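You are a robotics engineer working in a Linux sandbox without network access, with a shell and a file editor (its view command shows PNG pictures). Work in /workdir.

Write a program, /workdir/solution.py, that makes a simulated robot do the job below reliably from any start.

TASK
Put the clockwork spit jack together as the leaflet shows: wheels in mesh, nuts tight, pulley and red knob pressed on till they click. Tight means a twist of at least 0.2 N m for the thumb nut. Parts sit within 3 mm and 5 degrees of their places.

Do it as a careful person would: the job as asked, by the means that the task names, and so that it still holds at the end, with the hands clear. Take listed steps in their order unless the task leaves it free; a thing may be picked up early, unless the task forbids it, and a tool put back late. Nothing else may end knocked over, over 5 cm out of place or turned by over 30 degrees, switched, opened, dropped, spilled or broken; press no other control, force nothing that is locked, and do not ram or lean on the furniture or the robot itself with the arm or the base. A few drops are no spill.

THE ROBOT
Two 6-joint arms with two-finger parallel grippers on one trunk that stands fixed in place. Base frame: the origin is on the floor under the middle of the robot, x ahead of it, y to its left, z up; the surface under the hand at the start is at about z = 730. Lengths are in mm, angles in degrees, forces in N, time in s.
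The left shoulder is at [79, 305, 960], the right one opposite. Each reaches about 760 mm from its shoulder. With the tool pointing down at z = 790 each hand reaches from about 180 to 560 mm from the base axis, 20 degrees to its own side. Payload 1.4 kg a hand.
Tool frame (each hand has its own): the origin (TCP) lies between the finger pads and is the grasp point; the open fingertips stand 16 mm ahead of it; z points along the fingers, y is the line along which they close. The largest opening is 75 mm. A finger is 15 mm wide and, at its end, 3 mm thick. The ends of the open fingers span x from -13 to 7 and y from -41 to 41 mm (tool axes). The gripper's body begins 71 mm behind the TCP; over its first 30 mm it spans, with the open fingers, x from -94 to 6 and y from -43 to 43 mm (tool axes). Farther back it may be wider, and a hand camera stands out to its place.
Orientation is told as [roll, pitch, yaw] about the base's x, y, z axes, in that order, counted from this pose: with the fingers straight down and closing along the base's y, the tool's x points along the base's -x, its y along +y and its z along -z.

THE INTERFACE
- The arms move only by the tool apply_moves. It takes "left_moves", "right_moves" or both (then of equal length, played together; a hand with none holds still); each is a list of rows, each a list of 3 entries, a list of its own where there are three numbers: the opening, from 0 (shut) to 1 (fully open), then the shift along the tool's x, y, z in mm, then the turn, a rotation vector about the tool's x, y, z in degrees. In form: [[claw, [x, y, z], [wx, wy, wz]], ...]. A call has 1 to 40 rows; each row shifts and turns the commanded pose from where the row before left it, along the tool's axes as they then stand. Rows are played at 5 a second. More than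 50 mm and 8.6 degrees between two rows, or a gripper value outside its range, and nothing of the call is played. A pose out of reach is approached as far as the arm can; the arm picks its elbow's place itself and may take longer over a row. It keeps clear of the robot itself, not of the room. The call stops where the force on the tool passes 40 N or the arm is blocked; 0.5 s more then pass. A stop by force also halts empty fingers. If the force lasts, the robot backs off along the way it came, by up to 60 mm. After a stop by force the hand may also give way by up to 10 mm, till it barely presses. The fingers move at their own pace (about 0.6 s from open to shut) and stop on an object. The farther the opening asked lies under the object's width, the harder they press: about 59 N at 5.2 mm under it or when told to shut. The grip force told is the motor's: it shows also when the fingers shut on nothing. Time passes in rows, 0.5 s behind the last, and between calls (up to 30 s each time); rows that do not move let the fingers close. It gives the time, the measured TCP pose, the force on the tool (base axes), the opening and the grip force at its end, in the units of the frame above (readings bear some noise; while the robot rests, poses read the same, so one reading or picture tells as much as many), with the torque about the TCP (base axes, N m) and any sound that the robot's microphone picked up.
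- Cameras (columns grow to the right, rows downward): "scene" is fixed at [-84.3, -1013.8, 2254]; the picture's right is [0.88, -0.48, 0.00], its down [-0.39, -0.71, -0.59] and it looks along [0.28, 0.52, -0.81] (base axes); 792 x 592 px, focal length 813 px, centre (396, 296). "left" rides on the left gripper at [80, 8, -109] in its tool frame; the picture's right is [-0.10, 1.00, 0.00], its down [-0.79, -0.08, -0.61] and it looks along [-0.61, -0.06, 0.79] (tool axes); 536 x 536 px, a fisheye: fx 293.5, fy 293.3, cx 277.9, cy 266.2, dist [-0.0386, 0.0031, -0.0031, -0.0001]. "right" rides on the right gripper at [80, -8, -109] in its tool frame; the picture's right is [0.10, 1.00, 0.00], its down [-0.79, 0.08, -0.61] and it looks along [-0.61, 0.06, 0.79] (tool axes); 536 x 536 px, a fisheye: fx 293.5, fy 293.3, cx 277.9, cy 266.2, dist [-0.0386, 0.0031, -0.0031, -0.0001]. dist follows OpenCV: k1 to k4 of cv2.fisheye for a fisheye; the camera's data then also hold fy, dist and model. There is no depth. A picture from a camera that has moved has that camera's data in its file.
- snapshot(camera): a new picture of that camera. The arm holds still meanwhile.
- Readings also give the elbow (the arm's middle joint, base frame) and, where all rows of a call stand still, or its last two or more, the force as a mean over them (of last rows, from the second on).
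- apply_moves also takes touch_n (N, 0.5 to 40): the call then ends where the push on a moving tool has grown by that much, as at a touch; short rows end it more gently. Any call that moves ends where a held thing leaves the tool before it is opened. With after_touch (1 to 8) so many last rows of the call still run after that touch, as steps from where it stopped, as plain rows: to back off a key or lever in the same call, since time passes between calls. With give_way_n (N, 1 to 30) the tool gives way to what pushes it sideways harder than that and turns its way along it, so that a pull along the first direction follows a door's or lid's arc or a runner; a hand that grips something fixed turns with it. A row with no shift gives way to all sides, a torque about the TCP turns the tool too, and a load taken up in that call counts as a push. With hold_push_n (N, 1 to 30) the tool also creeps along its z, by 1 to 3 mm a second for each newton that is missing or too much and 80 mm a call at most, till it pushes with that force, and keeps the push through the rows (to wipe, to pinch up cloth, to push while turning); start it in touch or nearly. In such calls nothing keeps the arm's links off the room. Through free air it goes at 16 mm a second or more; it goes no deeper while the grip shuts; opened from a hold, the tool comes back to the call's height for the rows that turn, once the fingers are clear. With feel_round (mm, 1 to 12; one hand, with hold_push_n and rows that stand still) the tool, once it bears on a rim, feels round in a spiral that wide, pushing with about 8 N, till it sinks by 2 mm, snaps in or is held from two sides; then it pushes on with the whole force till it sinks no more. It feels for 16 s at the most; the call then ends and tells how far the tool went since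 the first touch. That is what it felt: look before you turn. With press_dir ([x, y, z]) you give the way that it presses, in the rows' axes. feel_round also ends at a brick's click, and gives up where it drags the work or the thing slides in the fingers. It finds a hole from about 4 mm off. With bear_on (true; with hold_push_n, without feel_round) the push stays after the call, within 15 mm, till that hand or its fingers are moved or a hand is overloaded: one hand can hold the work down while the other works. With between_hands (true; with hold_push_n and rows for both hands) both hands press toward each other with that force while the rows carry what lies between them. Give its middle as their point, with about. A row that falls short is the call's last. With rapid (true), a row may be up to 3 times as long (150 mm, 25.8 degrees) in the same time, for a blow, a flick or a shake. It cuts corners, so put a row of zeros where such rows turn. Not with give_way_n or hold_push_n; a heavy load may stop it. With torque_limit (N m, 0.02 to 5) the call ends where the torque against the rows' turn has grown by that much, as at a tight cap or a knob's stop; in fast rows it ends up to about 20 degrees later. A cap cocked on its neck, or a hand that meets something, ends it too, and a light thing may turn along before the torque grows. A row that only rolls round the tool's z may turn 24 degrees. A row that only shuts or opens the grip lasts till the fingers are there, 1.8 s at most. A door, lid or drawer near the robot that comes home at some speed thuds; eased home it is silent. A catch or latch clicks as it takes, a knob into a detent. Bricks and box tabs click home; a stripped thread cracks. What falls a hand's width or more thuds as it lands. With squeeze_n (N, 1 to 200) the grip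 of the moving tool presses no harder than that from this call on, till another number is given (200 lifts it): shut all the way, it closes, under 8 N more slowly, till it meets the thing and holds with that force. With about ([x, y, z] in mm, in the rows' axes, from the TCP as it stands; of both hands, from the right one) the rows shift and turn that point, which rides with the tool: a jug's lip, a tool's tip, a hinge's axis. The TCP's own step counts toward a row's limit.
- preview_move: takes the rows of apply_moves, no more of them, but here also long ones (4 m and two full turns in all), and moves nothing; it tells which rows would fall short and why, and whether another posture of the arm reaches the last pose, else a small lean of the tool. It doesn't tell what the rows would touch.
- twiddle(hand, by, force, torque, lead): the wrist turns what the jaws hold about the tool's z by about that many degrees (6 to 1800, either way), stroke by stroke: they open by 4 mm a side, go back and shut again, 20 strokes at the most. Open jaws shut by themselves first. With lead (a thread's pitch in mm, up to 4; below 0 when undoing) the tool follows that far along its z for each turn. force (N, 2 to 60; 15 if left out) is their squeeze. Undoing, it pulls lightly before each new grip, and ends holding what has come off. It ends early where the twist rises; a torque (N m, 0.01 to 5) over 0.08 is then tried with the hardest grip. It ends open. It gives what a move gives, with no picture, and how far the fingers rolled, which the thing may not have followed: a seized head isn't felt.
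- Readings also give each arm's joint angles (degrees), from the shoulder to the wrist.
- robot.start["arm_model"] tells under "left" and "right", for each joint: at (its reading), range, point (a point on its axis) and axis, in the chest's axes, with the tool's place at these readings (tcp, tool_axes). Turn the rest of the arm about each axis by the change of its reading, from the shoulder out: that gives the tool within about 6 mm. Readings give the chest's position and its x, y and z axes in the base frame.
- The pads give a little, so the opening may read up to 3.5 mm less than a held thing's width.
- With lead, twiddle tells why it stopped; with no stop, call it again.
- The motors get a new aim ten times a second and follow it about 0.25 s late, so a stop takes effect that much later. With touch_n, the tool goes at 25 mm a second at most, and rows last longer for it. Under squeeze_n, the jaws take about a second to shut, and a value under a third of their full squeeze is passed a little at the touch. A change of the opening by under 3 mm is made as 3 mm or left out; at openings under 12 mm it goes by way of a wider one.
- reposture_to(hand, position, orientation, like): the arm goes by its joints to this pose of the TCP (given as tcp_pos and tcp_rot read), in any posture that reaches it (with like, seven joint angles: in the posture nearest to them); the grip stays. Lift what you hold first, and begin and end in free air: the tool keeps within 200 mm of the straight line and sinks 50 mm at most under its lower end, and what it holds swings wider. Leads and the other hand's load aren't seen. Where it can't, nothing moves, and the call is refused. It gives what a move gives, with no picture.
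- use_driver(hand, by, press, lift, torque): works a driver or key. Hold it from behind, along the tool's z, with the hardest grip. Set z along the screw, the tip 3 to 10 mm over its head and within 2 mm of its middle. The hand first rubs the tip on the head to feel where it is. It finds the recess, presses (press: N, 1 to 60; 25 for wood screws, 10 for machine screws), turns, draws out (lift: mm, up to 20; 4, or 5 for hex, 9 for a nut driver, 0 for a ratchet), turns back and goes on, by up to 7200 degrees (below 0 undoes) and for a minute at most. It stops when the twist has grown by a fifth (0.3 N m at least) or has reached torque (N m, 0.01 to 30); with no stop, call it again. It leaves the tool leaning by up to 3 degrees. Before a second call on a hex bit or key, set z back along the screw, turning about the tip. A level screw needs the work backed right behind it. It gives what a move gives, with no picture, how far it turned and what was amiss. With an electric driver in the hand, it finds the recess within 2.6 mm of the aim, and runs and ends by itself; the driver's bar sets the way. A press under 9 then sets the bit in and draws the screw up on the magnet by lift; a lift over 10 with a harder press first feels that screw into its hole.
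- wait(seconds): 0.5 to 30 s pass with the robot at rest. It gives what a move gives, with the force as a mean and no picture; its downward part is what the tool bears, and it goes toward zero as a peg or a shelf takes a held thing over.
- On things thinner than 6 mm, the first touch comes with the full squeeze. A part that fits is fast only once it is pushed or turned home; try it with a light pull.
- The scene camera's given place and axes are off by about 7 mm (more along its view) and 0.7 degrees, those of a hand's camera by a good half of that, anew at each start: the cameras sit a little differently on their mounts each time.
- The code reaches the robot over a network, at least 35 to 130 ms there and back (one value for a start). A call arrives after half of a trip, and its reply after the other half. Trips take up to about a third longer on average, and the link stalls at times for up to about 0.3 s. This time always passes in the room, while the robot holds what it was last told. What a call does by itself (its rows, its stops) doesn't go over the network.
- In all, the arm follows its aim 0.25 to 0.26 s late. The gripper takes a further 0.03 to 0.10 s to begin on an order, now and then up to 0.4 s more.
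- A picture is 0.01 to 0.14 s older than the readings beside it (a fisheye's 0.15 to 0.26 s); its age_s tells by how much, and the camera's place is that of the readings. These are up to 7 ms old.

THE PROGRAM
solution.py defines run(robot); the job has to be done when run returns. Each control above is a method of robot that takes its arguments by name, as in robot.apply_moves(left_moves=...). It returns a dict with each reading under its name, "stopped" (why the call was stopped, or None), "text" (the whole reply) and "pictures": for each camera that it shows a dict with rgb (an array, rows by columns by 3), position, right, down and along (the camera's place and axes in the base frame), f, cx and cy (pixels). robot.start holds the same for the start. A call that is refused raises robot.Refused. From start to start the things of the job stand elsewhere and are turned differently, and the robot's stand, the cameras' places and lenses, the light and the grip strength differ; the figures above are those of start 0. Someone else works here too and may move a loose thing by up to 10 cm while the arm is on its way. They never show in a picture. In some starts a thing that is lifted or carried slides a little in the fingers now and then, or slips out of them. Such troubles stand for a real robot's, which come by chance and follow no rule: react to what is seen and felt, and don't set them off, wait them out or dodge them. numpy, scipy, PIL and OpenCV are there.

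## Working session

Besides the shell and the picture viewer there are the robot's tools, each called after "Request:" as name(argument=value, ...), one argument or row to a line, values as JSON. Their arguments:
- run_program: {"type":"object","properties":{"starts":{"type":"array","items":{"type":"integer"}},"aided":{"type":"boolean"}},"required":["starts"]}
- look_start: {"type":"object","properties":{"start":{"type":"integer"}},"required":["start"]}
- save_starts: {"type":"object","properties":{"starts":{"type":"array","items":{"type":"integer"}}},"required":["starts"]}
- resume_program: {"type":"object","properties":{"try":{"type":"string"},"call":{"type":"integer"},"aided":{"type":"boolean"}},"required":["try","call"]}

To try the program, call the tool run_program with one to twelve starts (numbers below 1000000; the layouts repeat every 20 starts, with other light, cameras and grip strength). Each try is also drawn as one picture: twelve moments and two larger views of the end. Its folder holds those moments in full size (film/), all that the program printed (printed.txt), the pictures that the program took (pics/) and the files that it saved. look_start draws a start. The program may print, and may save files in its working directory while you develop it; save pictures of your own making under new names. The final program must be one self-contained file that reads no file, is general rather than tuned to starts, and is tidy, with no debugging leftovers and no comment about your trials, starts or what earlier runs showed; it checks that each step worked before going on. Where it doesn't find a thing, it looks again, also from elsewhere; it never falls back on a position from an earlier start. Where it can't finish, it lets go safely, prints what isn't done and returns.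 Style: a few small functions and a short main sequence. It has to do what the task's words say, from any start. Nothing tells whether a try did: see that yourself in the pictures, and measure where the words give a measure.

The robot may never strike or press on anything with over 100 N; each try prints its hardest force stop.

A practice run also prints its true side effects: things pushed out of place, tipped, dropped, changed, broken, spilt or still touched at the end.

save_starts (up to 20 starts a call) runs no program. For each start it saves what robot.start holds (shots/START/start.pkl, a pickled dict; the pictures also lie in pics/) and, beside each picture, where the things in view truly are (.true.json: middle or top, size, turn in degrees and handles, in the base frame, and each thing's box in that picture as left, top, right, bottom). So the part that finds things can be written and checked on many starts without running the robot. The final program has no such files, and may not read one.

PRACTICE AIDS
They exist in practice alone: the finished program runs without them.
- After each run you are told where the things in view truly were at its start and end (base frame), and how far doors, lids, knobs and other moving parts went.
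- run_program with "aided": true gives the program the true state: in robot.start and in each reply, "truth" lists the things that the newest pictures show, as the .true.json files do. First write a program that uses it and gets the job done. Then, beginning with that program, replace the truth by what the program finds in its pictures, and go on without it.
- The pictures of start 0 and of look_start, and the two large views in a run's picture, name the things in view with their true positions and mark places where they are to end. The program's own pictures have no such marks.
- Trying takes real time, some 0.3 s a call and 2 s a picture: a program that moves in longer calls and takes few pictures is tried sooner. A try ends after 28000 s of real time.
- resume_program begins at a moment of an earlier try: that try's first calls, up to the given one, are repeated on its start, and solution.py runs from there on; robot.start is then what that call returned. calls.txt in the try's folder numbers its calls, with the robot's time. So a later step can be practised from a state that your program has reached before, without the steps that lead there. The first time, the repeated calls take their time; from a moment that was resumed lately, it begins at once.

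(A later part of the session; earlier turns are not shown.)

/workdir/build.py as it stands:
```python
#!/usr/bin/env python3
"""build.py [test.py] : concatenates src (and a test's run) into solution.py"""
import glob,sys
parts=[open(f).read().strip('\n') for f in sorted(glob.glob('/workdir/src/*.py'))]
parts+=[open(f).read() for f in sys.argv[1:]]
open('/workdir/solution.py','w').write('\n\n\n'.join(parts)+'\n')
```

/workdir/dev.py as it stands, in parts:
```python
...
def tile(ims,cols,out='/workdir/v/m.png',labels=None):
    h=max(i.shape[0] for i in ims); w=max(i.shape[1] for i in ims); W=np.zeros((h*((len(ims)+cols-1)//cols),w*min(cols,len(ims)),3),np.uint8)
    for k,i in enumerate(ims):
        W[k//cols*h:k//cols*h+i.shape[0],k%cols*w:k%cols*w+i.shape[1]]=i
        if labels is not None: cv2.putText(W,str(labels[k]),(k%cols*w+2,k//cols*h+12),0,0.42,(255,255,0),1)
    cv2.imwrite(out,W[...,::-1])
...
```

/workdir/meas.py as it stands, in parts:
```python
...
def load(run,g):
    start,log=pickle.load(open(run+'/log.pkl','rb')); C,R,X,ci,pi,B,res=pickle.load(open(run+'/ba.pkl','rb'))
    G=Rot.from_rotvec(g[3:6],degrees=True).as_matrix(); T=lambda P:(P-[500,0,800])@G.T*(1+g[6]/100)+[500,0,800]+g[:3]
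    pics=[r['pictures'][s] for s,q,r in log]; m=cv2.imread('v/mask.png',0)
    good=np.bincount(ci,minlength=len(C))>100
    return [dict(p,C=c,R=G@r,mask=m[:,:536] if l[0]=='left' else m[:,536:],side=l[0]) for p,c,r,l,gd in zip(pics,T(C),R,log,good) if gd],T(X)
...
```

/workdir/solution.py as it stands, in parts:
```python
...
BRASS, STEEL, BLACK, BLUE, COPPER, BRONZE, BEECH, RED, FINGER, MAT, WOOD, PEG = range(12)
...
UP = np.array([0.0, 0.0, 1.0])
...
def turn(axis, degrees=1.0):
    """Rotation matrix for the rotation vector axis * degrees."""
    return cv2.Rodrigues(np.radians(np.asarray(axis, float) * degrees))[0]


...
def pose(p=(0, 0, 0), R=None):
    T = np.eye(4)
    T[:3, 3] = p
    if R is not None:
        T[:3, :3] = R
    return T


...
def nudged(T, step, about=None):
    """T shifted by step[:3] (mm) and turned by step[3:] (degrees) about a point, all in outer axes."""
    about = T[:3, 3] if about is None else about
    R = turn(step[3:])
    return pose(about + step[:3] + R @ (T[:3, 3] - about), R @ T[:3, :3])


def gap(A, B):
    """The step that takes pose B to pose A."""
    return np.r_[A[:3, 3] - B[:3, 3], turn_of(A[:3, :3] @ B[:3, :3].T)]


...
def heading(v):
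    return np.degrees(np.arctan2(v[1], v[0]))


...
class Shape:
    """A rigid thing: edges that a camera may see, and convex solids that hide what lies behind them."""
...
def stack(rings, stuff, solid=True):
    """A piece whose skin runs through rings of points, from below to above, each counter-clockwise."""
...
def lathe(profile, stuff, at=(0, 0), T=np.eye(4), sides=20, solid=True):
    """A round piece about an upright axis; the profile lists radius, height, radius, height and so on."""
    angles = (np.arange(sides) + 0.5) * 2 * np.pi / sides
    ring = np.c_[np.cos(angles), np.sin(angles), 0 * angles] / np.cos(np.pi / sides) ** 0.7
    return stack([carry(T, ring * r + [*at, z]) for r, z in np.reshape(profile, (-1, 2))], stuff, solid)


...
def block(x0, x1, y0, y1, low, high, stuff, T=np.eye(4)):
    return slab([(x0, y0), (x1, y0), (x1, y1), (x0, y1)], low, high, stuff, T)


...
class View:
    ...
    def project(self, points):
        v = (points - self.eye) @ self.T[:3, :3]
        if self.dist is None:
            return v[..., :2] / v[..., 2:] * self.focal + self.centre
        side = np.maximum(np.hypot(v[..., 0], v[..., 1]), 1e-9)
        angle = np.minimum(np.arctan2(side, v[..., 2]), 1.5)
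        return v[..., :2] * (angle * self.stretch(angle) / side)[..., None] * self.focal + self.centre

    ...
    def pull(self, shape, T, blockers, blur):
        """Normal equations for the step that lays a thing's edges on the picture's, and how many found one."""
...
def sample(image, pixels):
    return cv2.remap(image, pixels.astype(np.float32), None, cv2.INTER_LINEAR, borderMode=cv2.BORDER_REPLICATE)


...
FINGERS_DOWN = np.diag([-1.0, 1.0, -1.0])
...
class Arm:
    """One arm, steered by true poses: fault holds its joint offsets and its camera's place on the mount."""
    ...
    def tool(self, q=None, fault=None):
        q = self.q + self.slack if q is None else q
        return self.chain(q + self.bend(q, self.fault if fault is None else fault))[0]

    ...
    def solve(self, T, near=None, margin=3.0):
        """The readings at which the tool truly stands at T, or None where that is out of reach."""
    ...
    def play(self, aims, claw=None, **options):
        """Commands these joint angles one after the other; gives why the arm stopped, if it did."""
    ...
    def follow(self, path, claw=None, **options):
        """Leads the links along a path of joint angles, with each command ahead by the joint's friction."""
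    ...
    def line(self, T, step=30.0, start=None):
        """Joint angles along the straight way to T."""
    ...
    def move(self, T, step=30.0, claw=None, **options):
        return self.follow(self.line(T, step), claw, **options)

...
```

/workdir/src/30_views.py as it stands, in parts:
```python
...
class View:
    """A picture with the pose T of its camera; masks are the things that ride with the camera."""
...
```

```bash
cd /workdir
cat > src/25_models.py <<'E'
TABLE_TOP, MAT_TOP = 730.0, 742.0
PLATE = 13.0    # height of the frame's plate top over its feet
STUDS = [(-88.0, 40.0), (-88.0, -40.0), (90.0, 0.0)]
ARBOR, PINS = (-52.8, 0.0), [(-12.6, 9.2), (18.5, -6.9), (47.1, 5.1)]

FRAME = Shape(block(-107.8, 107.8, -57.8, 57.8, PLATE - 5, PLATE, BLACK), block(-25.2, 49.6, -51.4, -37.8, PLATE, PLATE + 0.3, BRASS),
              *[lathe([2.7, PLATE, 2.7, 85.5, 1.3, 87.2], STEEL, at, sides=12) for at in STUDS],
              *[lathe([3, PLATE, 3, 58.2, 1.6, 60.6], STEEL, at, sides=12) for at in PINS],
              lathe([4, PLATE, 4, 75.3], STEEL, ARBOR, sides=12), block(ARBOR[0] - 3, ARBOR[0] + 3, -3, 3, 75.3, 95, STEEL))
E
cat > src/50_fit.py <<'E'
# ---------------------------------------------------------------- fitting

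LOOSE = np.array([20, 20, 20, 10, 10, 10.0])


def fit(shape, T, views, spread=LOOSE, blurs=(4, 3, 2, 1.5, 1, 1, 0.7), blockers=()):
    """Lays a thing's edges on those in the views, from a guess that is good to spread (mm and degrees).

    Gives the pose, the share of its edges that were found, and the information on the pose."""
    guess, trust = T, np.diag(1 / np.square(spread)) if np.ndim(spread) == 1 else spread
    for blur in blurs:
        H, g, found, count = (sum(x) for x in zip(*[v.pull(shape, T, blockers, blur) for v in views]))
        T = nudged(T, np.linalg.solve(H + trust, g + trust @ gap(guess, T)))
    return T, found / max(count, 20), H


def top_view(view, low, high, z, size):
    """The picture as it lies on a level plane, with x along rows and y along columns; and the plane's points."""
    grid = np.stack(np.meshgrid(np.arange(low[0], high[0], size), np.arange(low[1], high[1], size), [z], indexing="ij"), -1)[:, :, 0]
    return sample(view.rgb, view.project(grid)), grid
E
cat > t/data.py <<'E'
import pickle
def tp(p,pitch,yaw,roll=0): return pose(p,turn(UP,yaw)@turn([0,1,0],-pitch)@turn(UP,roll)@FINGERS_DOWN)
def viewpose(a,target,dist,pitch,side=0,roll=0,off=8):
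    az=heading(np.array(target)-a.base)+side
    T=tp([0,0,0],pitch,az,roll); d=T[:3,:3]@[-np.sin(np.radians(off)),0,np.cos(np.radians(off))]
    T[:3,3]=np.array(target)-d*dist-T[:3,:3]@a.lens[:3,3]
    return T
def travel(a,T,z=900):
    h=a.tool(); up=h.copy(); up[2,3]=max(h[2,3],z); ov=T.copy(); ov[2,3]=max(T[2,3],z)
    p=a.line(up); p+=a.line(ov,start=p[-1]); p+=a.line(T,start=p[-1]); a.follow(p+[p[-1]])
def run(robot):
    L,R=Arm(robot,'left'),Arm(robot,'right'); log=[]; th=robot.start['truth']
    def rec(a,tag):
        r=robot.snapshot(camera=a.side); log.append(dict(tag=tag,side=a.side,pic=r['pictures'][a.side],q=a.q+a.slack,width=a.width,truth=r['truth'],oq=(L if a is R else R).q+(L if a is R else R).slack,ow=(L if a is R else R).width))
    c=np.array([t for t in th if t['name']=='jack frame'][0]['centre'])
    park={L:tp([250,480,950],0,20),R:tp([250,-480,950],0,-20)}
    for a in (L,R): a.move(park[a])
    for a in (L,R):
        sg=1 if a is L else -1
        travel(a,tp([470,sg*330,900],10,0))
        for cl in (1,0.6,0.3,0):
            a.play([a.aim]*5,claw=cl); rec(a,'claw')
        for dist,pitch,side,roll in [(300,15,0,0),(230,40,20,0),(230,35,-25,30),(260,20,0,-50),(330,45,0,50)]:
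            try: travel(a,viewpose(a,c-[0,0,20],dist,pitch,side,roll)); rec(a,'frame')
            except Stuck: print('skip frame')
        things=[t for t in th if (t['centre'][1]-c[1])*sg>0 and t['name']!='jack frame']
        if a is R: things+=[dict(name='x',centre=[c[0]-70,c[1]-y,750]) for y in (260,340,420)]
        for t in sorted(things,key=lambda t:t['centre'][1]):
            for dist,pitch,side in [(150,35,20),(150,55,-20)]+([(215,5,0)] if t['name'] not in('thumb nut','steel pillar') else []):
                T=viewpose(a,t['centre'],dist+(40 if 'bridge' in t['name'] else 0),pitch,side)
                if T[2,3]<845 or (T[0,3]>c[0]+150): continue
                try: travel(a,T,870); rec(a,t['name'])
                except Stuck: pass
        travel(a,park[a])
    # cross views
    R.play([R.aim]*4,claw=1)
    travel(R,tp([400,-130,900],0,20))
    for cl,yaw,pitch in [(1,20,0),(1,70,0),(0.3,110,0),(1,0,40)]:
        try:
            R.move(tp([400,-130,900],pitch,yaw),claw=cl)
            travel(L,viewpose(L,[400,-130,940],300,72,0)); rec(L,'cross')
        except Stuck: print('skip cross')
    pickle.dump((robot.start,log),open('log.pkl','wb'))
E
python3 build.py t/data.py
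```

```text
(no output)
```

Request:
run_program(
  starts=[13,3,12,8],
  aided=true,
)

```text
start 13: the program ran to its end; ended at 113 s after 72 calls; force stops 0; side effects: none; picture: runs/008_start13/film.png
truly, at the start (base frame, mm): jack frame middle [506.0, -23.0, 790.0], turned -90.0 degrees; spring barrel middle [489.0, 155.0, 769.0], turned -90.0 degrees; large wheel middle [469.0, 247.0, 777.0], turned -90.0 degrees; small wheel middle [584.0, 221.0, 769.0], turned 133.0 degrees; fan fly middle [416.0, 355.0, 769.0], turned 105.0 degrees; steel pillar middle [401.0, 202.0, 770.0], turned 177.0 degrees; steel pillar middle [460.0, 414.0, 770.0], turned 67.0 degrees; steel pillar middle [474.0, 335.0, 770.0], turned -135.0 degrees; brass bridge middle [534.0, -349.0, 776.0], turned -90.0 degrees; ratchet middle [557.0, 315.0, 746.0], turned -61.0 degrees; steel pawl middle [555.0, 374.0, 746.0], turned 53.0 degrees; winding key middle [426.0, -473.0, 751.0], turned -156.0 degrees; bronze bell middle [466.0, -193.0, 757.0], turned -90.0 degrees; thumb nut middle [359.0, -430.0, 740.0], turned -80.0 degrees; thumb nut middle [358.0, -108.0, 740.0], turned 75.0 degrees; thumb nut middle [383.0, 22.0, 749.0], turned -4.0 degrees
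truly, at the end (base frame, mm): jack frame middle [506.0, -23.0, 790.0], turned -90.0 degrees; spring barrel middle [489.0, 155.0, 769.0], turned -90.0 degrees; large wheel middle [469.0, 247.0, 777.0], turned -90.0 degrees; small wheel middle [584.0, 221.0, 769.0], turned 133.0 degrees; steel pillar middle [401.0, 202.0, 770.0], turned 177.0 degrees; steel pillar middle [460.0, 414.0, 770.0], turned 67.0 degrees; steel pillar middle [474.0, 335.0, 770.0], turned -135.0 degrees; brass bridge middle [534.0, -349.0, 776.0], turned -90.0 degrees; ratchet middle [557.0, 315.0, 746.0], turned -61.0 degrees; steel pawl middle [555.0, 374.0, 746.0], turned 53.0 degrees; winding key middle [426.0, -473.0, 751.0], turned -156.0 degrees; bronze bell middle [466.0, -193.0, 757.0], turned -90.0 degrees; thumb nut middle [359.0, -430.0, 740.0], turned -80.0 degrees; thumb nut middle [358.0, -108.0, 740.0], turned 75.0 degrees; thumb nut middle [383.0, 22.0, 749.0], turned -4.0 degrees; boxwood pulley middle [393.0, -251.0, 748.0], turned 127.0 degrees
skip frame
skip frame

start 3: the program ran to its end; ended at 117 s after 76 calls; force stops 0; side effects: none; picture: runs/008_start3/film.png
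truly, at the start (base frame, mm): jack frame middle [506.0, -23.0, 790.0], turned -90.0 degrees; spring barrel middle [519.0, 151.0, 769.0], turned 139.0 degrees; large wheel middle [443.0, 257.0, 777.0], turned -45.0 degrees; small wheel middle [444.0, 337.0, 769.0], turned -180.0 degrees; fan fly middle [542.0, 409.0, 769.0], turned -144.0 degrees; steel pillar middle [519.0, 352.0, 770.0], turned -171.0 degrees; steel pillar middle [563.0, 225.0, 770.0], turned 158.0 degrees; steel pillar middle [326.0, 278.0, 737.0], turned -88.0 degrees; brass bridge middle [534.0, -349.0, 776.0], turned -90.0 degrees; ratchet middle [356.0, 337.0, 741.0], turned -74.0 degrees; steel pawl middle [385.0, 407.0, 746.0], turned -30.0 degrees; winding key middle [379.0, -233.0, 763.0], turned -82.0 degrees; bronze bell middle [389.0, -47.0, 757.0], turned 131.0 degrees; thumb nut middle [455.0, -371.0, 749.0], turned -10.0 degrees; thumb nut middle [380.0, 52.0, 749.0], turned 75.0 degrees; thumb nut middle [453.0, -499.0, 737.0], turned -103.0 degrees
truly, at the end (base frame, mm): jack frame middle [506.0, -23.0, 790.0], turned -90.0 degrees; spring barrel middle [519.0, 151.0, 769.0], turned 139.0 degrees; large wheel middle [443.0, 257.0, 777.0], turned -45.0 degrees; small wheel middle [444.0, 337.0, 769.0], turned -180.0 degrees; fan fly middle [542.0, 409.0, 769.0], turned -144.0 degrees; steel pillar middle [519.0, 352.0, 770.0], turned -171.0 degrees; steel pillar middle [563.0, 225.0, 770.0], turned 158.0 degrees; steel pillar middle [326.0, 278.0, 737.0], turned -88.0 degrees; brass bridge middle [534.0, -349.0, 776.0], turned -90.0 degrees; ratchet middle [356.0, 337.0, 741.0], turned -74.0 degrees; steel pawl middle [385.0, 407.0, 746.0], turned -30.0 degrees; winding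 key middle [379.0, -233.0, 763.0], turned -82.0 degrees; bronze bell middle [389.0, -47.0, 757.0], turned 131.0 degrees; thumb nut middle [455.0, -371.0, 749.0], turned -10.0 degrees; thumb nut middle [380.0, 52.0, 749.0], turned 75.0 degrees; thumb nut middle [453.0, -499.0, 737.0], turned -103.0 degrees
skip frame
skip frame

start 12: the program ran to its end; ended at 113 s after 74 calls; force stops 0; side effects: none; picture: runs/008_start12/film.png
truly, at the start (base frame, mm): jack frame middle [506.0, 77.0, 790.0], turned -90.0 degrees; spring barrel middle [551.0, 268.0, 769.0], turned -80.0 degrees; large wheel middle [389.0, 194.0, 777.0], turned -172.0 degrees; small wheel middle [477.0, 421.0, 769.0], turned 8.0 degrees; fan fly middle [541.0, 470.0, 769.0], turned -167.0 degrees; steel pillar middle [384.0, 297.0, 770.0], turned -72.0 degrees; steel pillar middle [413.0, 548.0, 737.0], turned -1.0 degrees; steel pillar middle [555.0, 512.0, 770.0], turned -9.0 degrees; brass bridge middle [534.0, -249.0, 776.0], turned -90.0 degrees; ratchet middle [391.0, 97.0, 746.0], turned -155.0 degrees; steel pawl middle [533.0, 422.0, 746.0], turned -47.0 degrees; winding key middle [445.0, -361.0, 763.0], turned 160.0 degrees; bronze bell middle [413.0, -108.0, 757.0], turned 85.0 degrees; thumb nut middle [359.0, -14.0, 740.0], turned -73.0 degrees; thumb nut middle [384.0, -174.0, 749.0], turned -150.0 degrees; thumb nut middle [397.0, 44.0, 749.0], turned 72.0 degrees
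truly, at the end (base frame, mm): jack frame middle [506.0, 77.0, 790.0], turned -90.0 degrees; spring barrel middle [551.0, 268.0, 769.0], turned -80.0 degrees; large wheel middle [389.0, 194.0, 777.0], turned -172.0 degrees; small wheel middle [477.0, 421.0, 769.0], turned 8.0 degrees; fan fly middle [541.0, 470.0, 769.0], turned -167.0 degrees; steel pillar middle [384.0, 297.0, 770.0], turned -72.0 degrees; steel pillar middle [413.0, 548.0, 737.0], turned -1.0 degrees; steel pillar middle [555.0, 512.0, 770.0], turned -9.0 degrees; brass bridge middle [534.0, -249.0, 776.0], turned -90.0 degrees; ratchet middle [391.0, 97.0, 746.0], turned -155.0 degrees; steel pawl middle [533.0, 422.0, 746.0], turned -47.0 degrees; winding key middle [445.0, -361.0, 763.0], turned 160.0 degrees; bronze bell middle [413.0, -108.0, 757.0], turned 85.0 degrees; thumb nut middle [359.0, -14.0, 740.0], turned -73.0 degrees; thumb nut middle [384.0, -174.0, 749.0], turned -150.0 degrees; thumb nut middle [397.0, 44.0, 749.0], turned 72.0 degrees
skip frame
skip frame

start 8: the program ran to its end; ended at 103 s after 64 calls; force stops 0; side effects: none; picture: runs/008_start8/film.png
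truly, at the start (base frame, mm): jack frame middle [556.0, -123.0, 790.0], turned -90.0 degrees; spring barrel middle [564.0, 95.0, 769.0], turned 131.0 degrees; large wheel middle [433.0, 272.0, 777.0], turned -33.0 degrees; small wheel middle [514.0, 229.0, 769.0], turned -90.0 degrees; fan fly middle [557.0, 283.0, 769.0], turned 161.0 degrees; steel pillar middle [581.0, 237.0, 770.0], turned 89.0 degrees; steel pillar middle [510.0, 309.0, 770.0], turned -89.0 degrees; steel pillar middle [624.0, 185.0, 770.0], turned 170.0 degrees; brass bridge middle [584.0, -449.0, 776.0], turned -90.0 degrees; ratchet middle [432.0, 129.0, 746.0], turned -145.0 degrees; steel pawl middle [429.0, -213.0, 746.0], turned -47.0 degrees; winding key middle [447.0, -452.0, 763.0], turned -16.0 degrees; bronze bell middle [440.0, -41.0, 757.0], turned 43.0 degrees; thumb nut middle [486.0, -288.0, 749.0], turned 13.0 degrees; thumb nut middle [424.0, -299.0, 749.0], turned 52.0 degrees; thumb nut middle [404.0, -356.0, 737.0], turned -3.0 degrees
truly, at the end (base frame, mm): jack frame middle [556.0, -123.0, 790.0], turned -90.0 degrees; spring barrel middle [564.0, 95.0, 769.0], turned 131.0 degrees; large wheel middle [433.0, 272.0, 777.0], turned -33.0 degrees; small wheel middle [514.0, 229.0, 769.0], turned -90.0 degrees; fan fly middle [557.0, 283.0, 769.0], turned 161.0 degrees; steel pillar middle [581.0, 237.0, 770.0], turned 89.0 degrees; steel pillar middle [510.0, 309.0, 770.0], turned -89.0 degrees; steel pillar middle [624.0, 185.0, 770.0], turned 170.0 degrees; brass bridge middle [584.0, -449.0, 776.0], turned -90.0 degrees; ratchet middle [432.0, 129.0, 746.0], turned -145.0 degrees; steel pawl middle [429.0, -213.0, 746.0], turned -47.0 degrees; winding key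 middle [447.0, -452.0, 763.0], turned -16.0 degrees; bronze bell middle [440.0, -41.0, 757.0], turned 43.0 degrees; thumb nut middle [486.0, -288.0, 749.0], turned 13.0 degrees; thumb nut middle [424.0, -299.0, 749.0], turned 52.0 degrees; thumb nut middle [404.0, -356.0, 737.0], turned -3.0 degrees
skip frame
skip frame
skip frame
skip frame
```

```bash
cd /workdir; ls src t runs; python3 - <<'E'
from dev import *
for st in (13,3,12,8):
    s,log=pickle.load(open(f'runs/008_start{st}/log.pkl','rb')); print(st,[l['side'][0]+':'+l['tag'][:8] for l in log])
s,log=pickle.load(open(f'runs/008_start13/log.pkl','rb'))
tile([l['pic']['rgb'] for l in log if l['tag']=='claw' and l['side']=='right'][::1][:4]+[l['pic']['rgb'] for l in log if l['tag']=='cross'],3)
E
```

```text
runs:
002_start0
003_start0
004_start0
005_start0
005_start1
005_start2
005_start3
006_start12
006_start2
006_start3
007_start0
008_start12
008_start13
008_start3
008_start8

src:
05_head.py
10_geometry.py
20_shapes.py
25_models.py
30_views.py
40_arm.py
50_fit.py

t:
data.py
settle.py
13 ['l:claw', 'l:claw', 'l:claw', 'l:claw', 'l:frame', 'l:frame', 'l:frame', 'l:frame', 'l:large wh', 'l:large wh', 'l:fan fly', 'r:claw', 'r:claw', 'r:claw', 'r:claw', 'r:frame', 'r:frame', 'r:frame', 'r:frame', 'r:winding ', 'r:x', 'r:x', 'r:brass br', 'r:brass br', 'r:x', 'r:bronze b', 'l:cross', 'l:cross', 'l:cross', 'l:cross']
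3 ['l:claw', 'l:claw', 'l:claw', 'l:claw', 'l:frame', 'l:frame', 'l:frame', 'l:frame', 'l:large wh', 'l:large wh', 'l:small wh', 'l:ratchet', 'l:steel pa', 'r:claw', 'r:claw', 'r:claw', 'r:claw', 'r:frame', 'r:frame', 'r:frame', 'r:frame', 'r:x', 'r:x', 'r:brass br', 'r:brass br', 'r:x', 'r:winding ', 'r:bronze b', 'l:cross', 'l:cross', 'l:cross', 'l:cross']
12 ['l:claw', 'l:claw', 'l:claw', 'l:claw', 'l:frame', 'l:frame', 'l:frame', 'l:frame', 'l:frame', 'l:ratchet', 'l:large wh', 'l:large wh', 'l:small wh', 'r:claw', 'r:claw', 'r:claw', 'r:claw', 'r:frame', 'r:frame', 'r:frame', 'r:winding ', 'r:x', 'r:x', 'r:brass br', 'r:brass br', 'r:x', 'r:bronze b', 'l:cross', 'l:cross', 'l:cross', 'l:cross']
8 ['l:claw', 'l:claw', 'l:claw', 'l:claw', 'l:frame', 'l:frame', 'l:ratchet', 'l:large wh', 'l:large wh', 'r:claw', 'r:claw', 'r:claw', 'r:claw', 'r:frame', 'r:frame', 'r:frame', 'r:frame', 'r:winding ', 'r:brass br', 'r:brass br', 'r:x', 'r:steel pa', 'l:cross', 'l:cross', 'l:cross', 'l:cross']
```

View /workdir/v/m.png

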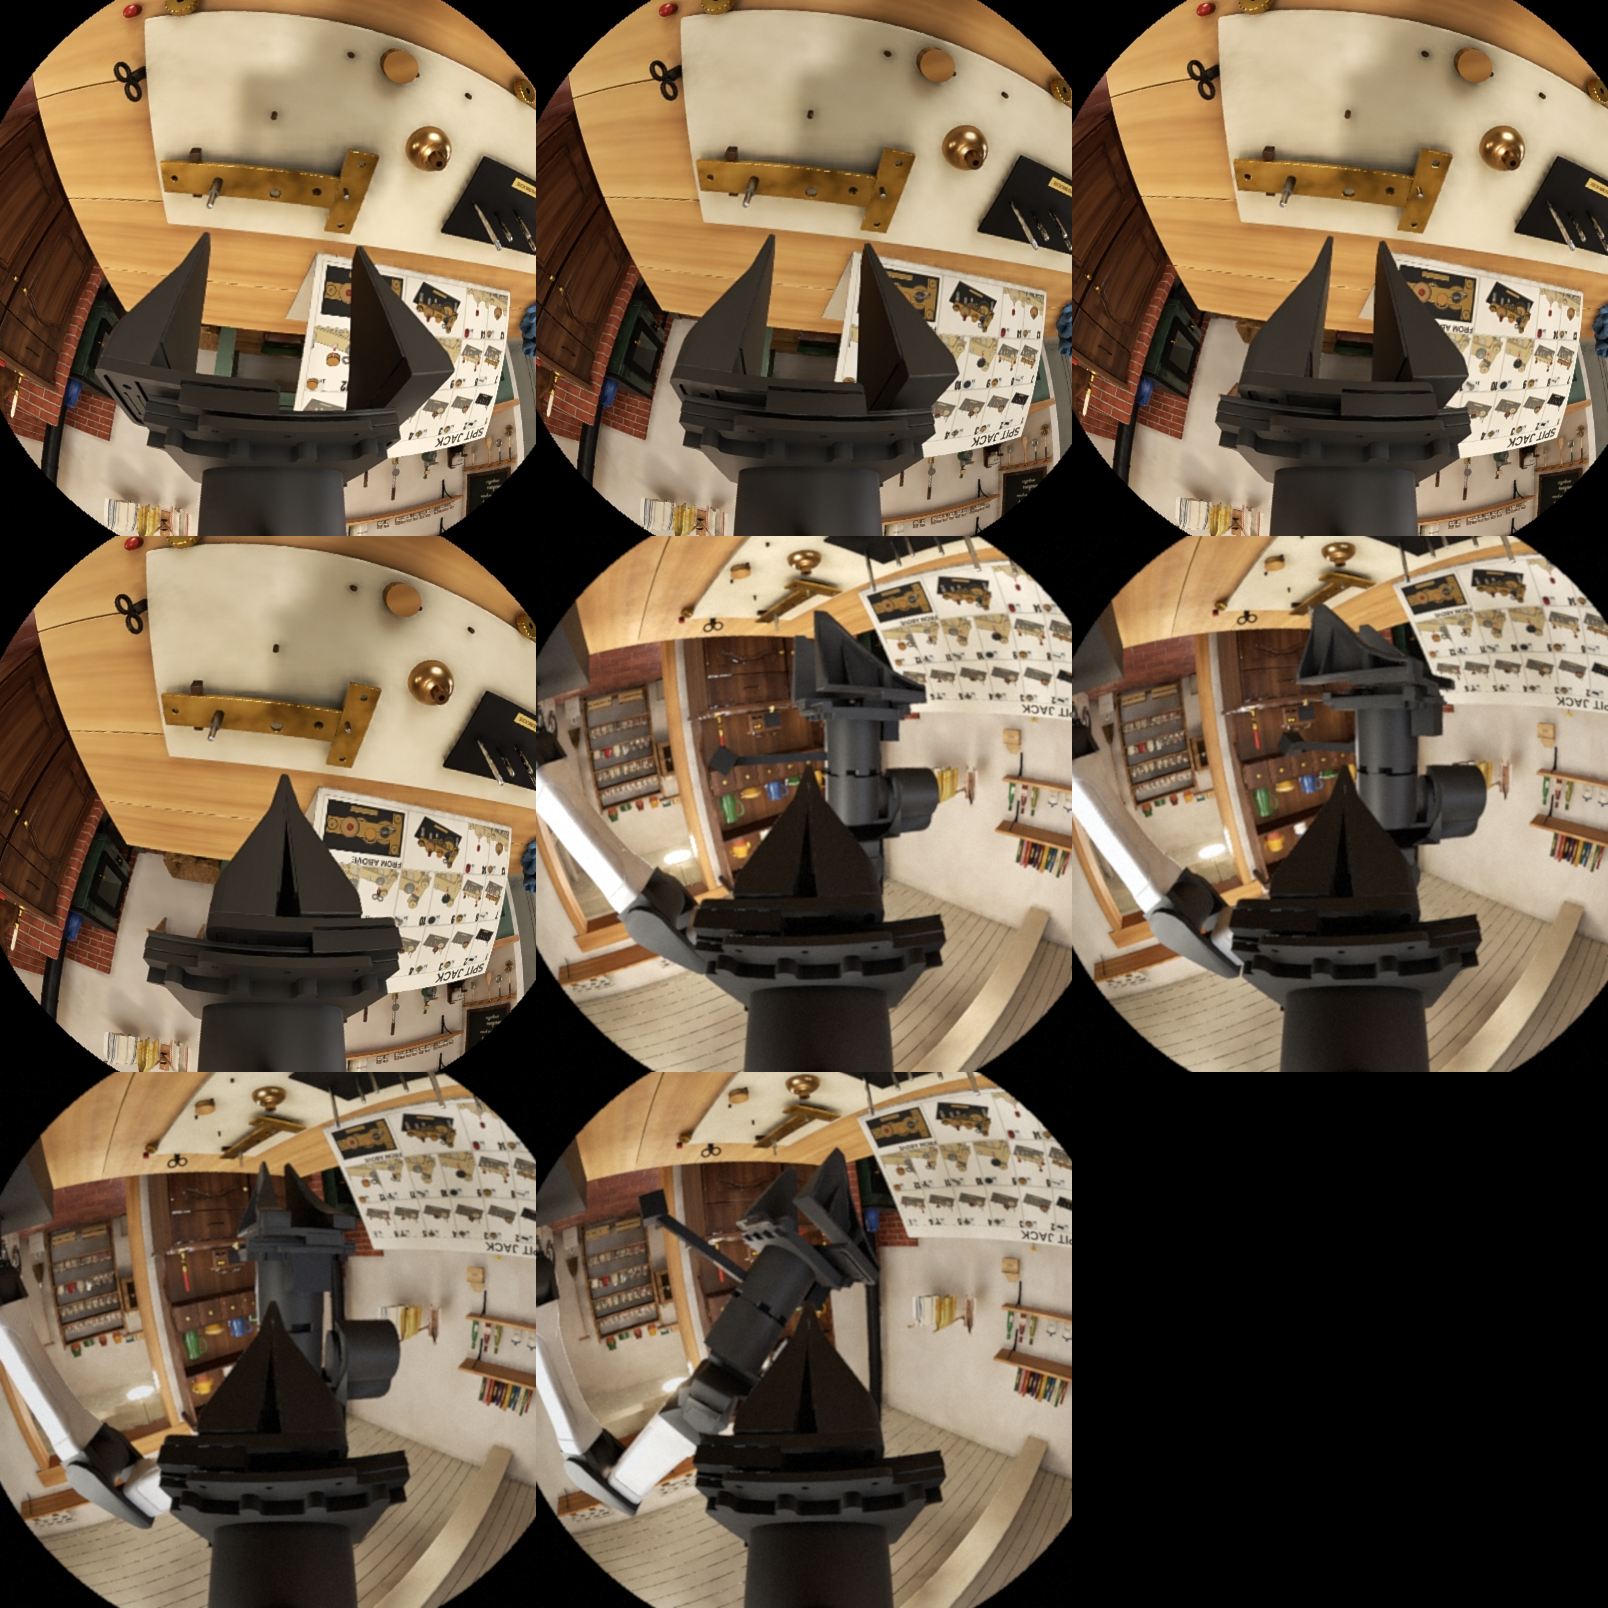

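```bash
cd /workdir; cat >> dev.py <<'E'
class Fake:
    def __init__(s,start): s.start=start
def arms_of(start): return {s:Arm(Fake(start),s) for s in ('left','right')}
def gridim(im,u0,v0,sc,step=10,su=1,sv=1):
    im=im.copy()
    for k in range(-300,301,step):
        u=int((k-u0)*sc*su); v=int((k-v0)*sc*sv)
        if 0<=u<im.shape[1]: im[::3,u]=(0,255,0); cv2.putText(im,str(k),(u+1,10),0,0.35,(0,255,255),1)
        if 0<=v<im.shape[0]: im[v,::3]=(0,255,0); cv2.putText(im,str(k),(1,v-1),0,0.35,(0,255,255),1)
    return im
E
python3 - <<'E'
from dev import *
out=[]
for mode in range(3):
    acc=[]
    for st in (13,3,12,8):
        s,log=pickle.load(open(f'runs/008_start{st}/log.pkl','rb')); A=arms_of(s)
        for side in A:
            l=[l for l in log if l['tag']=='claw' and l['side']==side][0]; v=View(l['pic'],A[side].lens); sg=1 if side=='right' else -1
            a,z=np.meshgrid(np.arange(-100,20,.2),np.arange(25,-85,-.2))
            if mode==0: P=np.stack([a,0*a+sg*38,z],-1)
            if mode==1: P=np.stack([0*a+5,sg*(a+100),z],-1)
            if mode==2: P=np.stack([0*a+5,-sg*(a+100),z],-1)
            acc.append(sample(v.rgb,v.project(P)))
    im=(255*(np.median(acc,0)/255)**0.55).astype(np.uint8)
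    out.append(gridim(im,-100 if mode==0 else 0,25,5,sv=-1))
tile(out,3)
E
```

```text
(no output)
```

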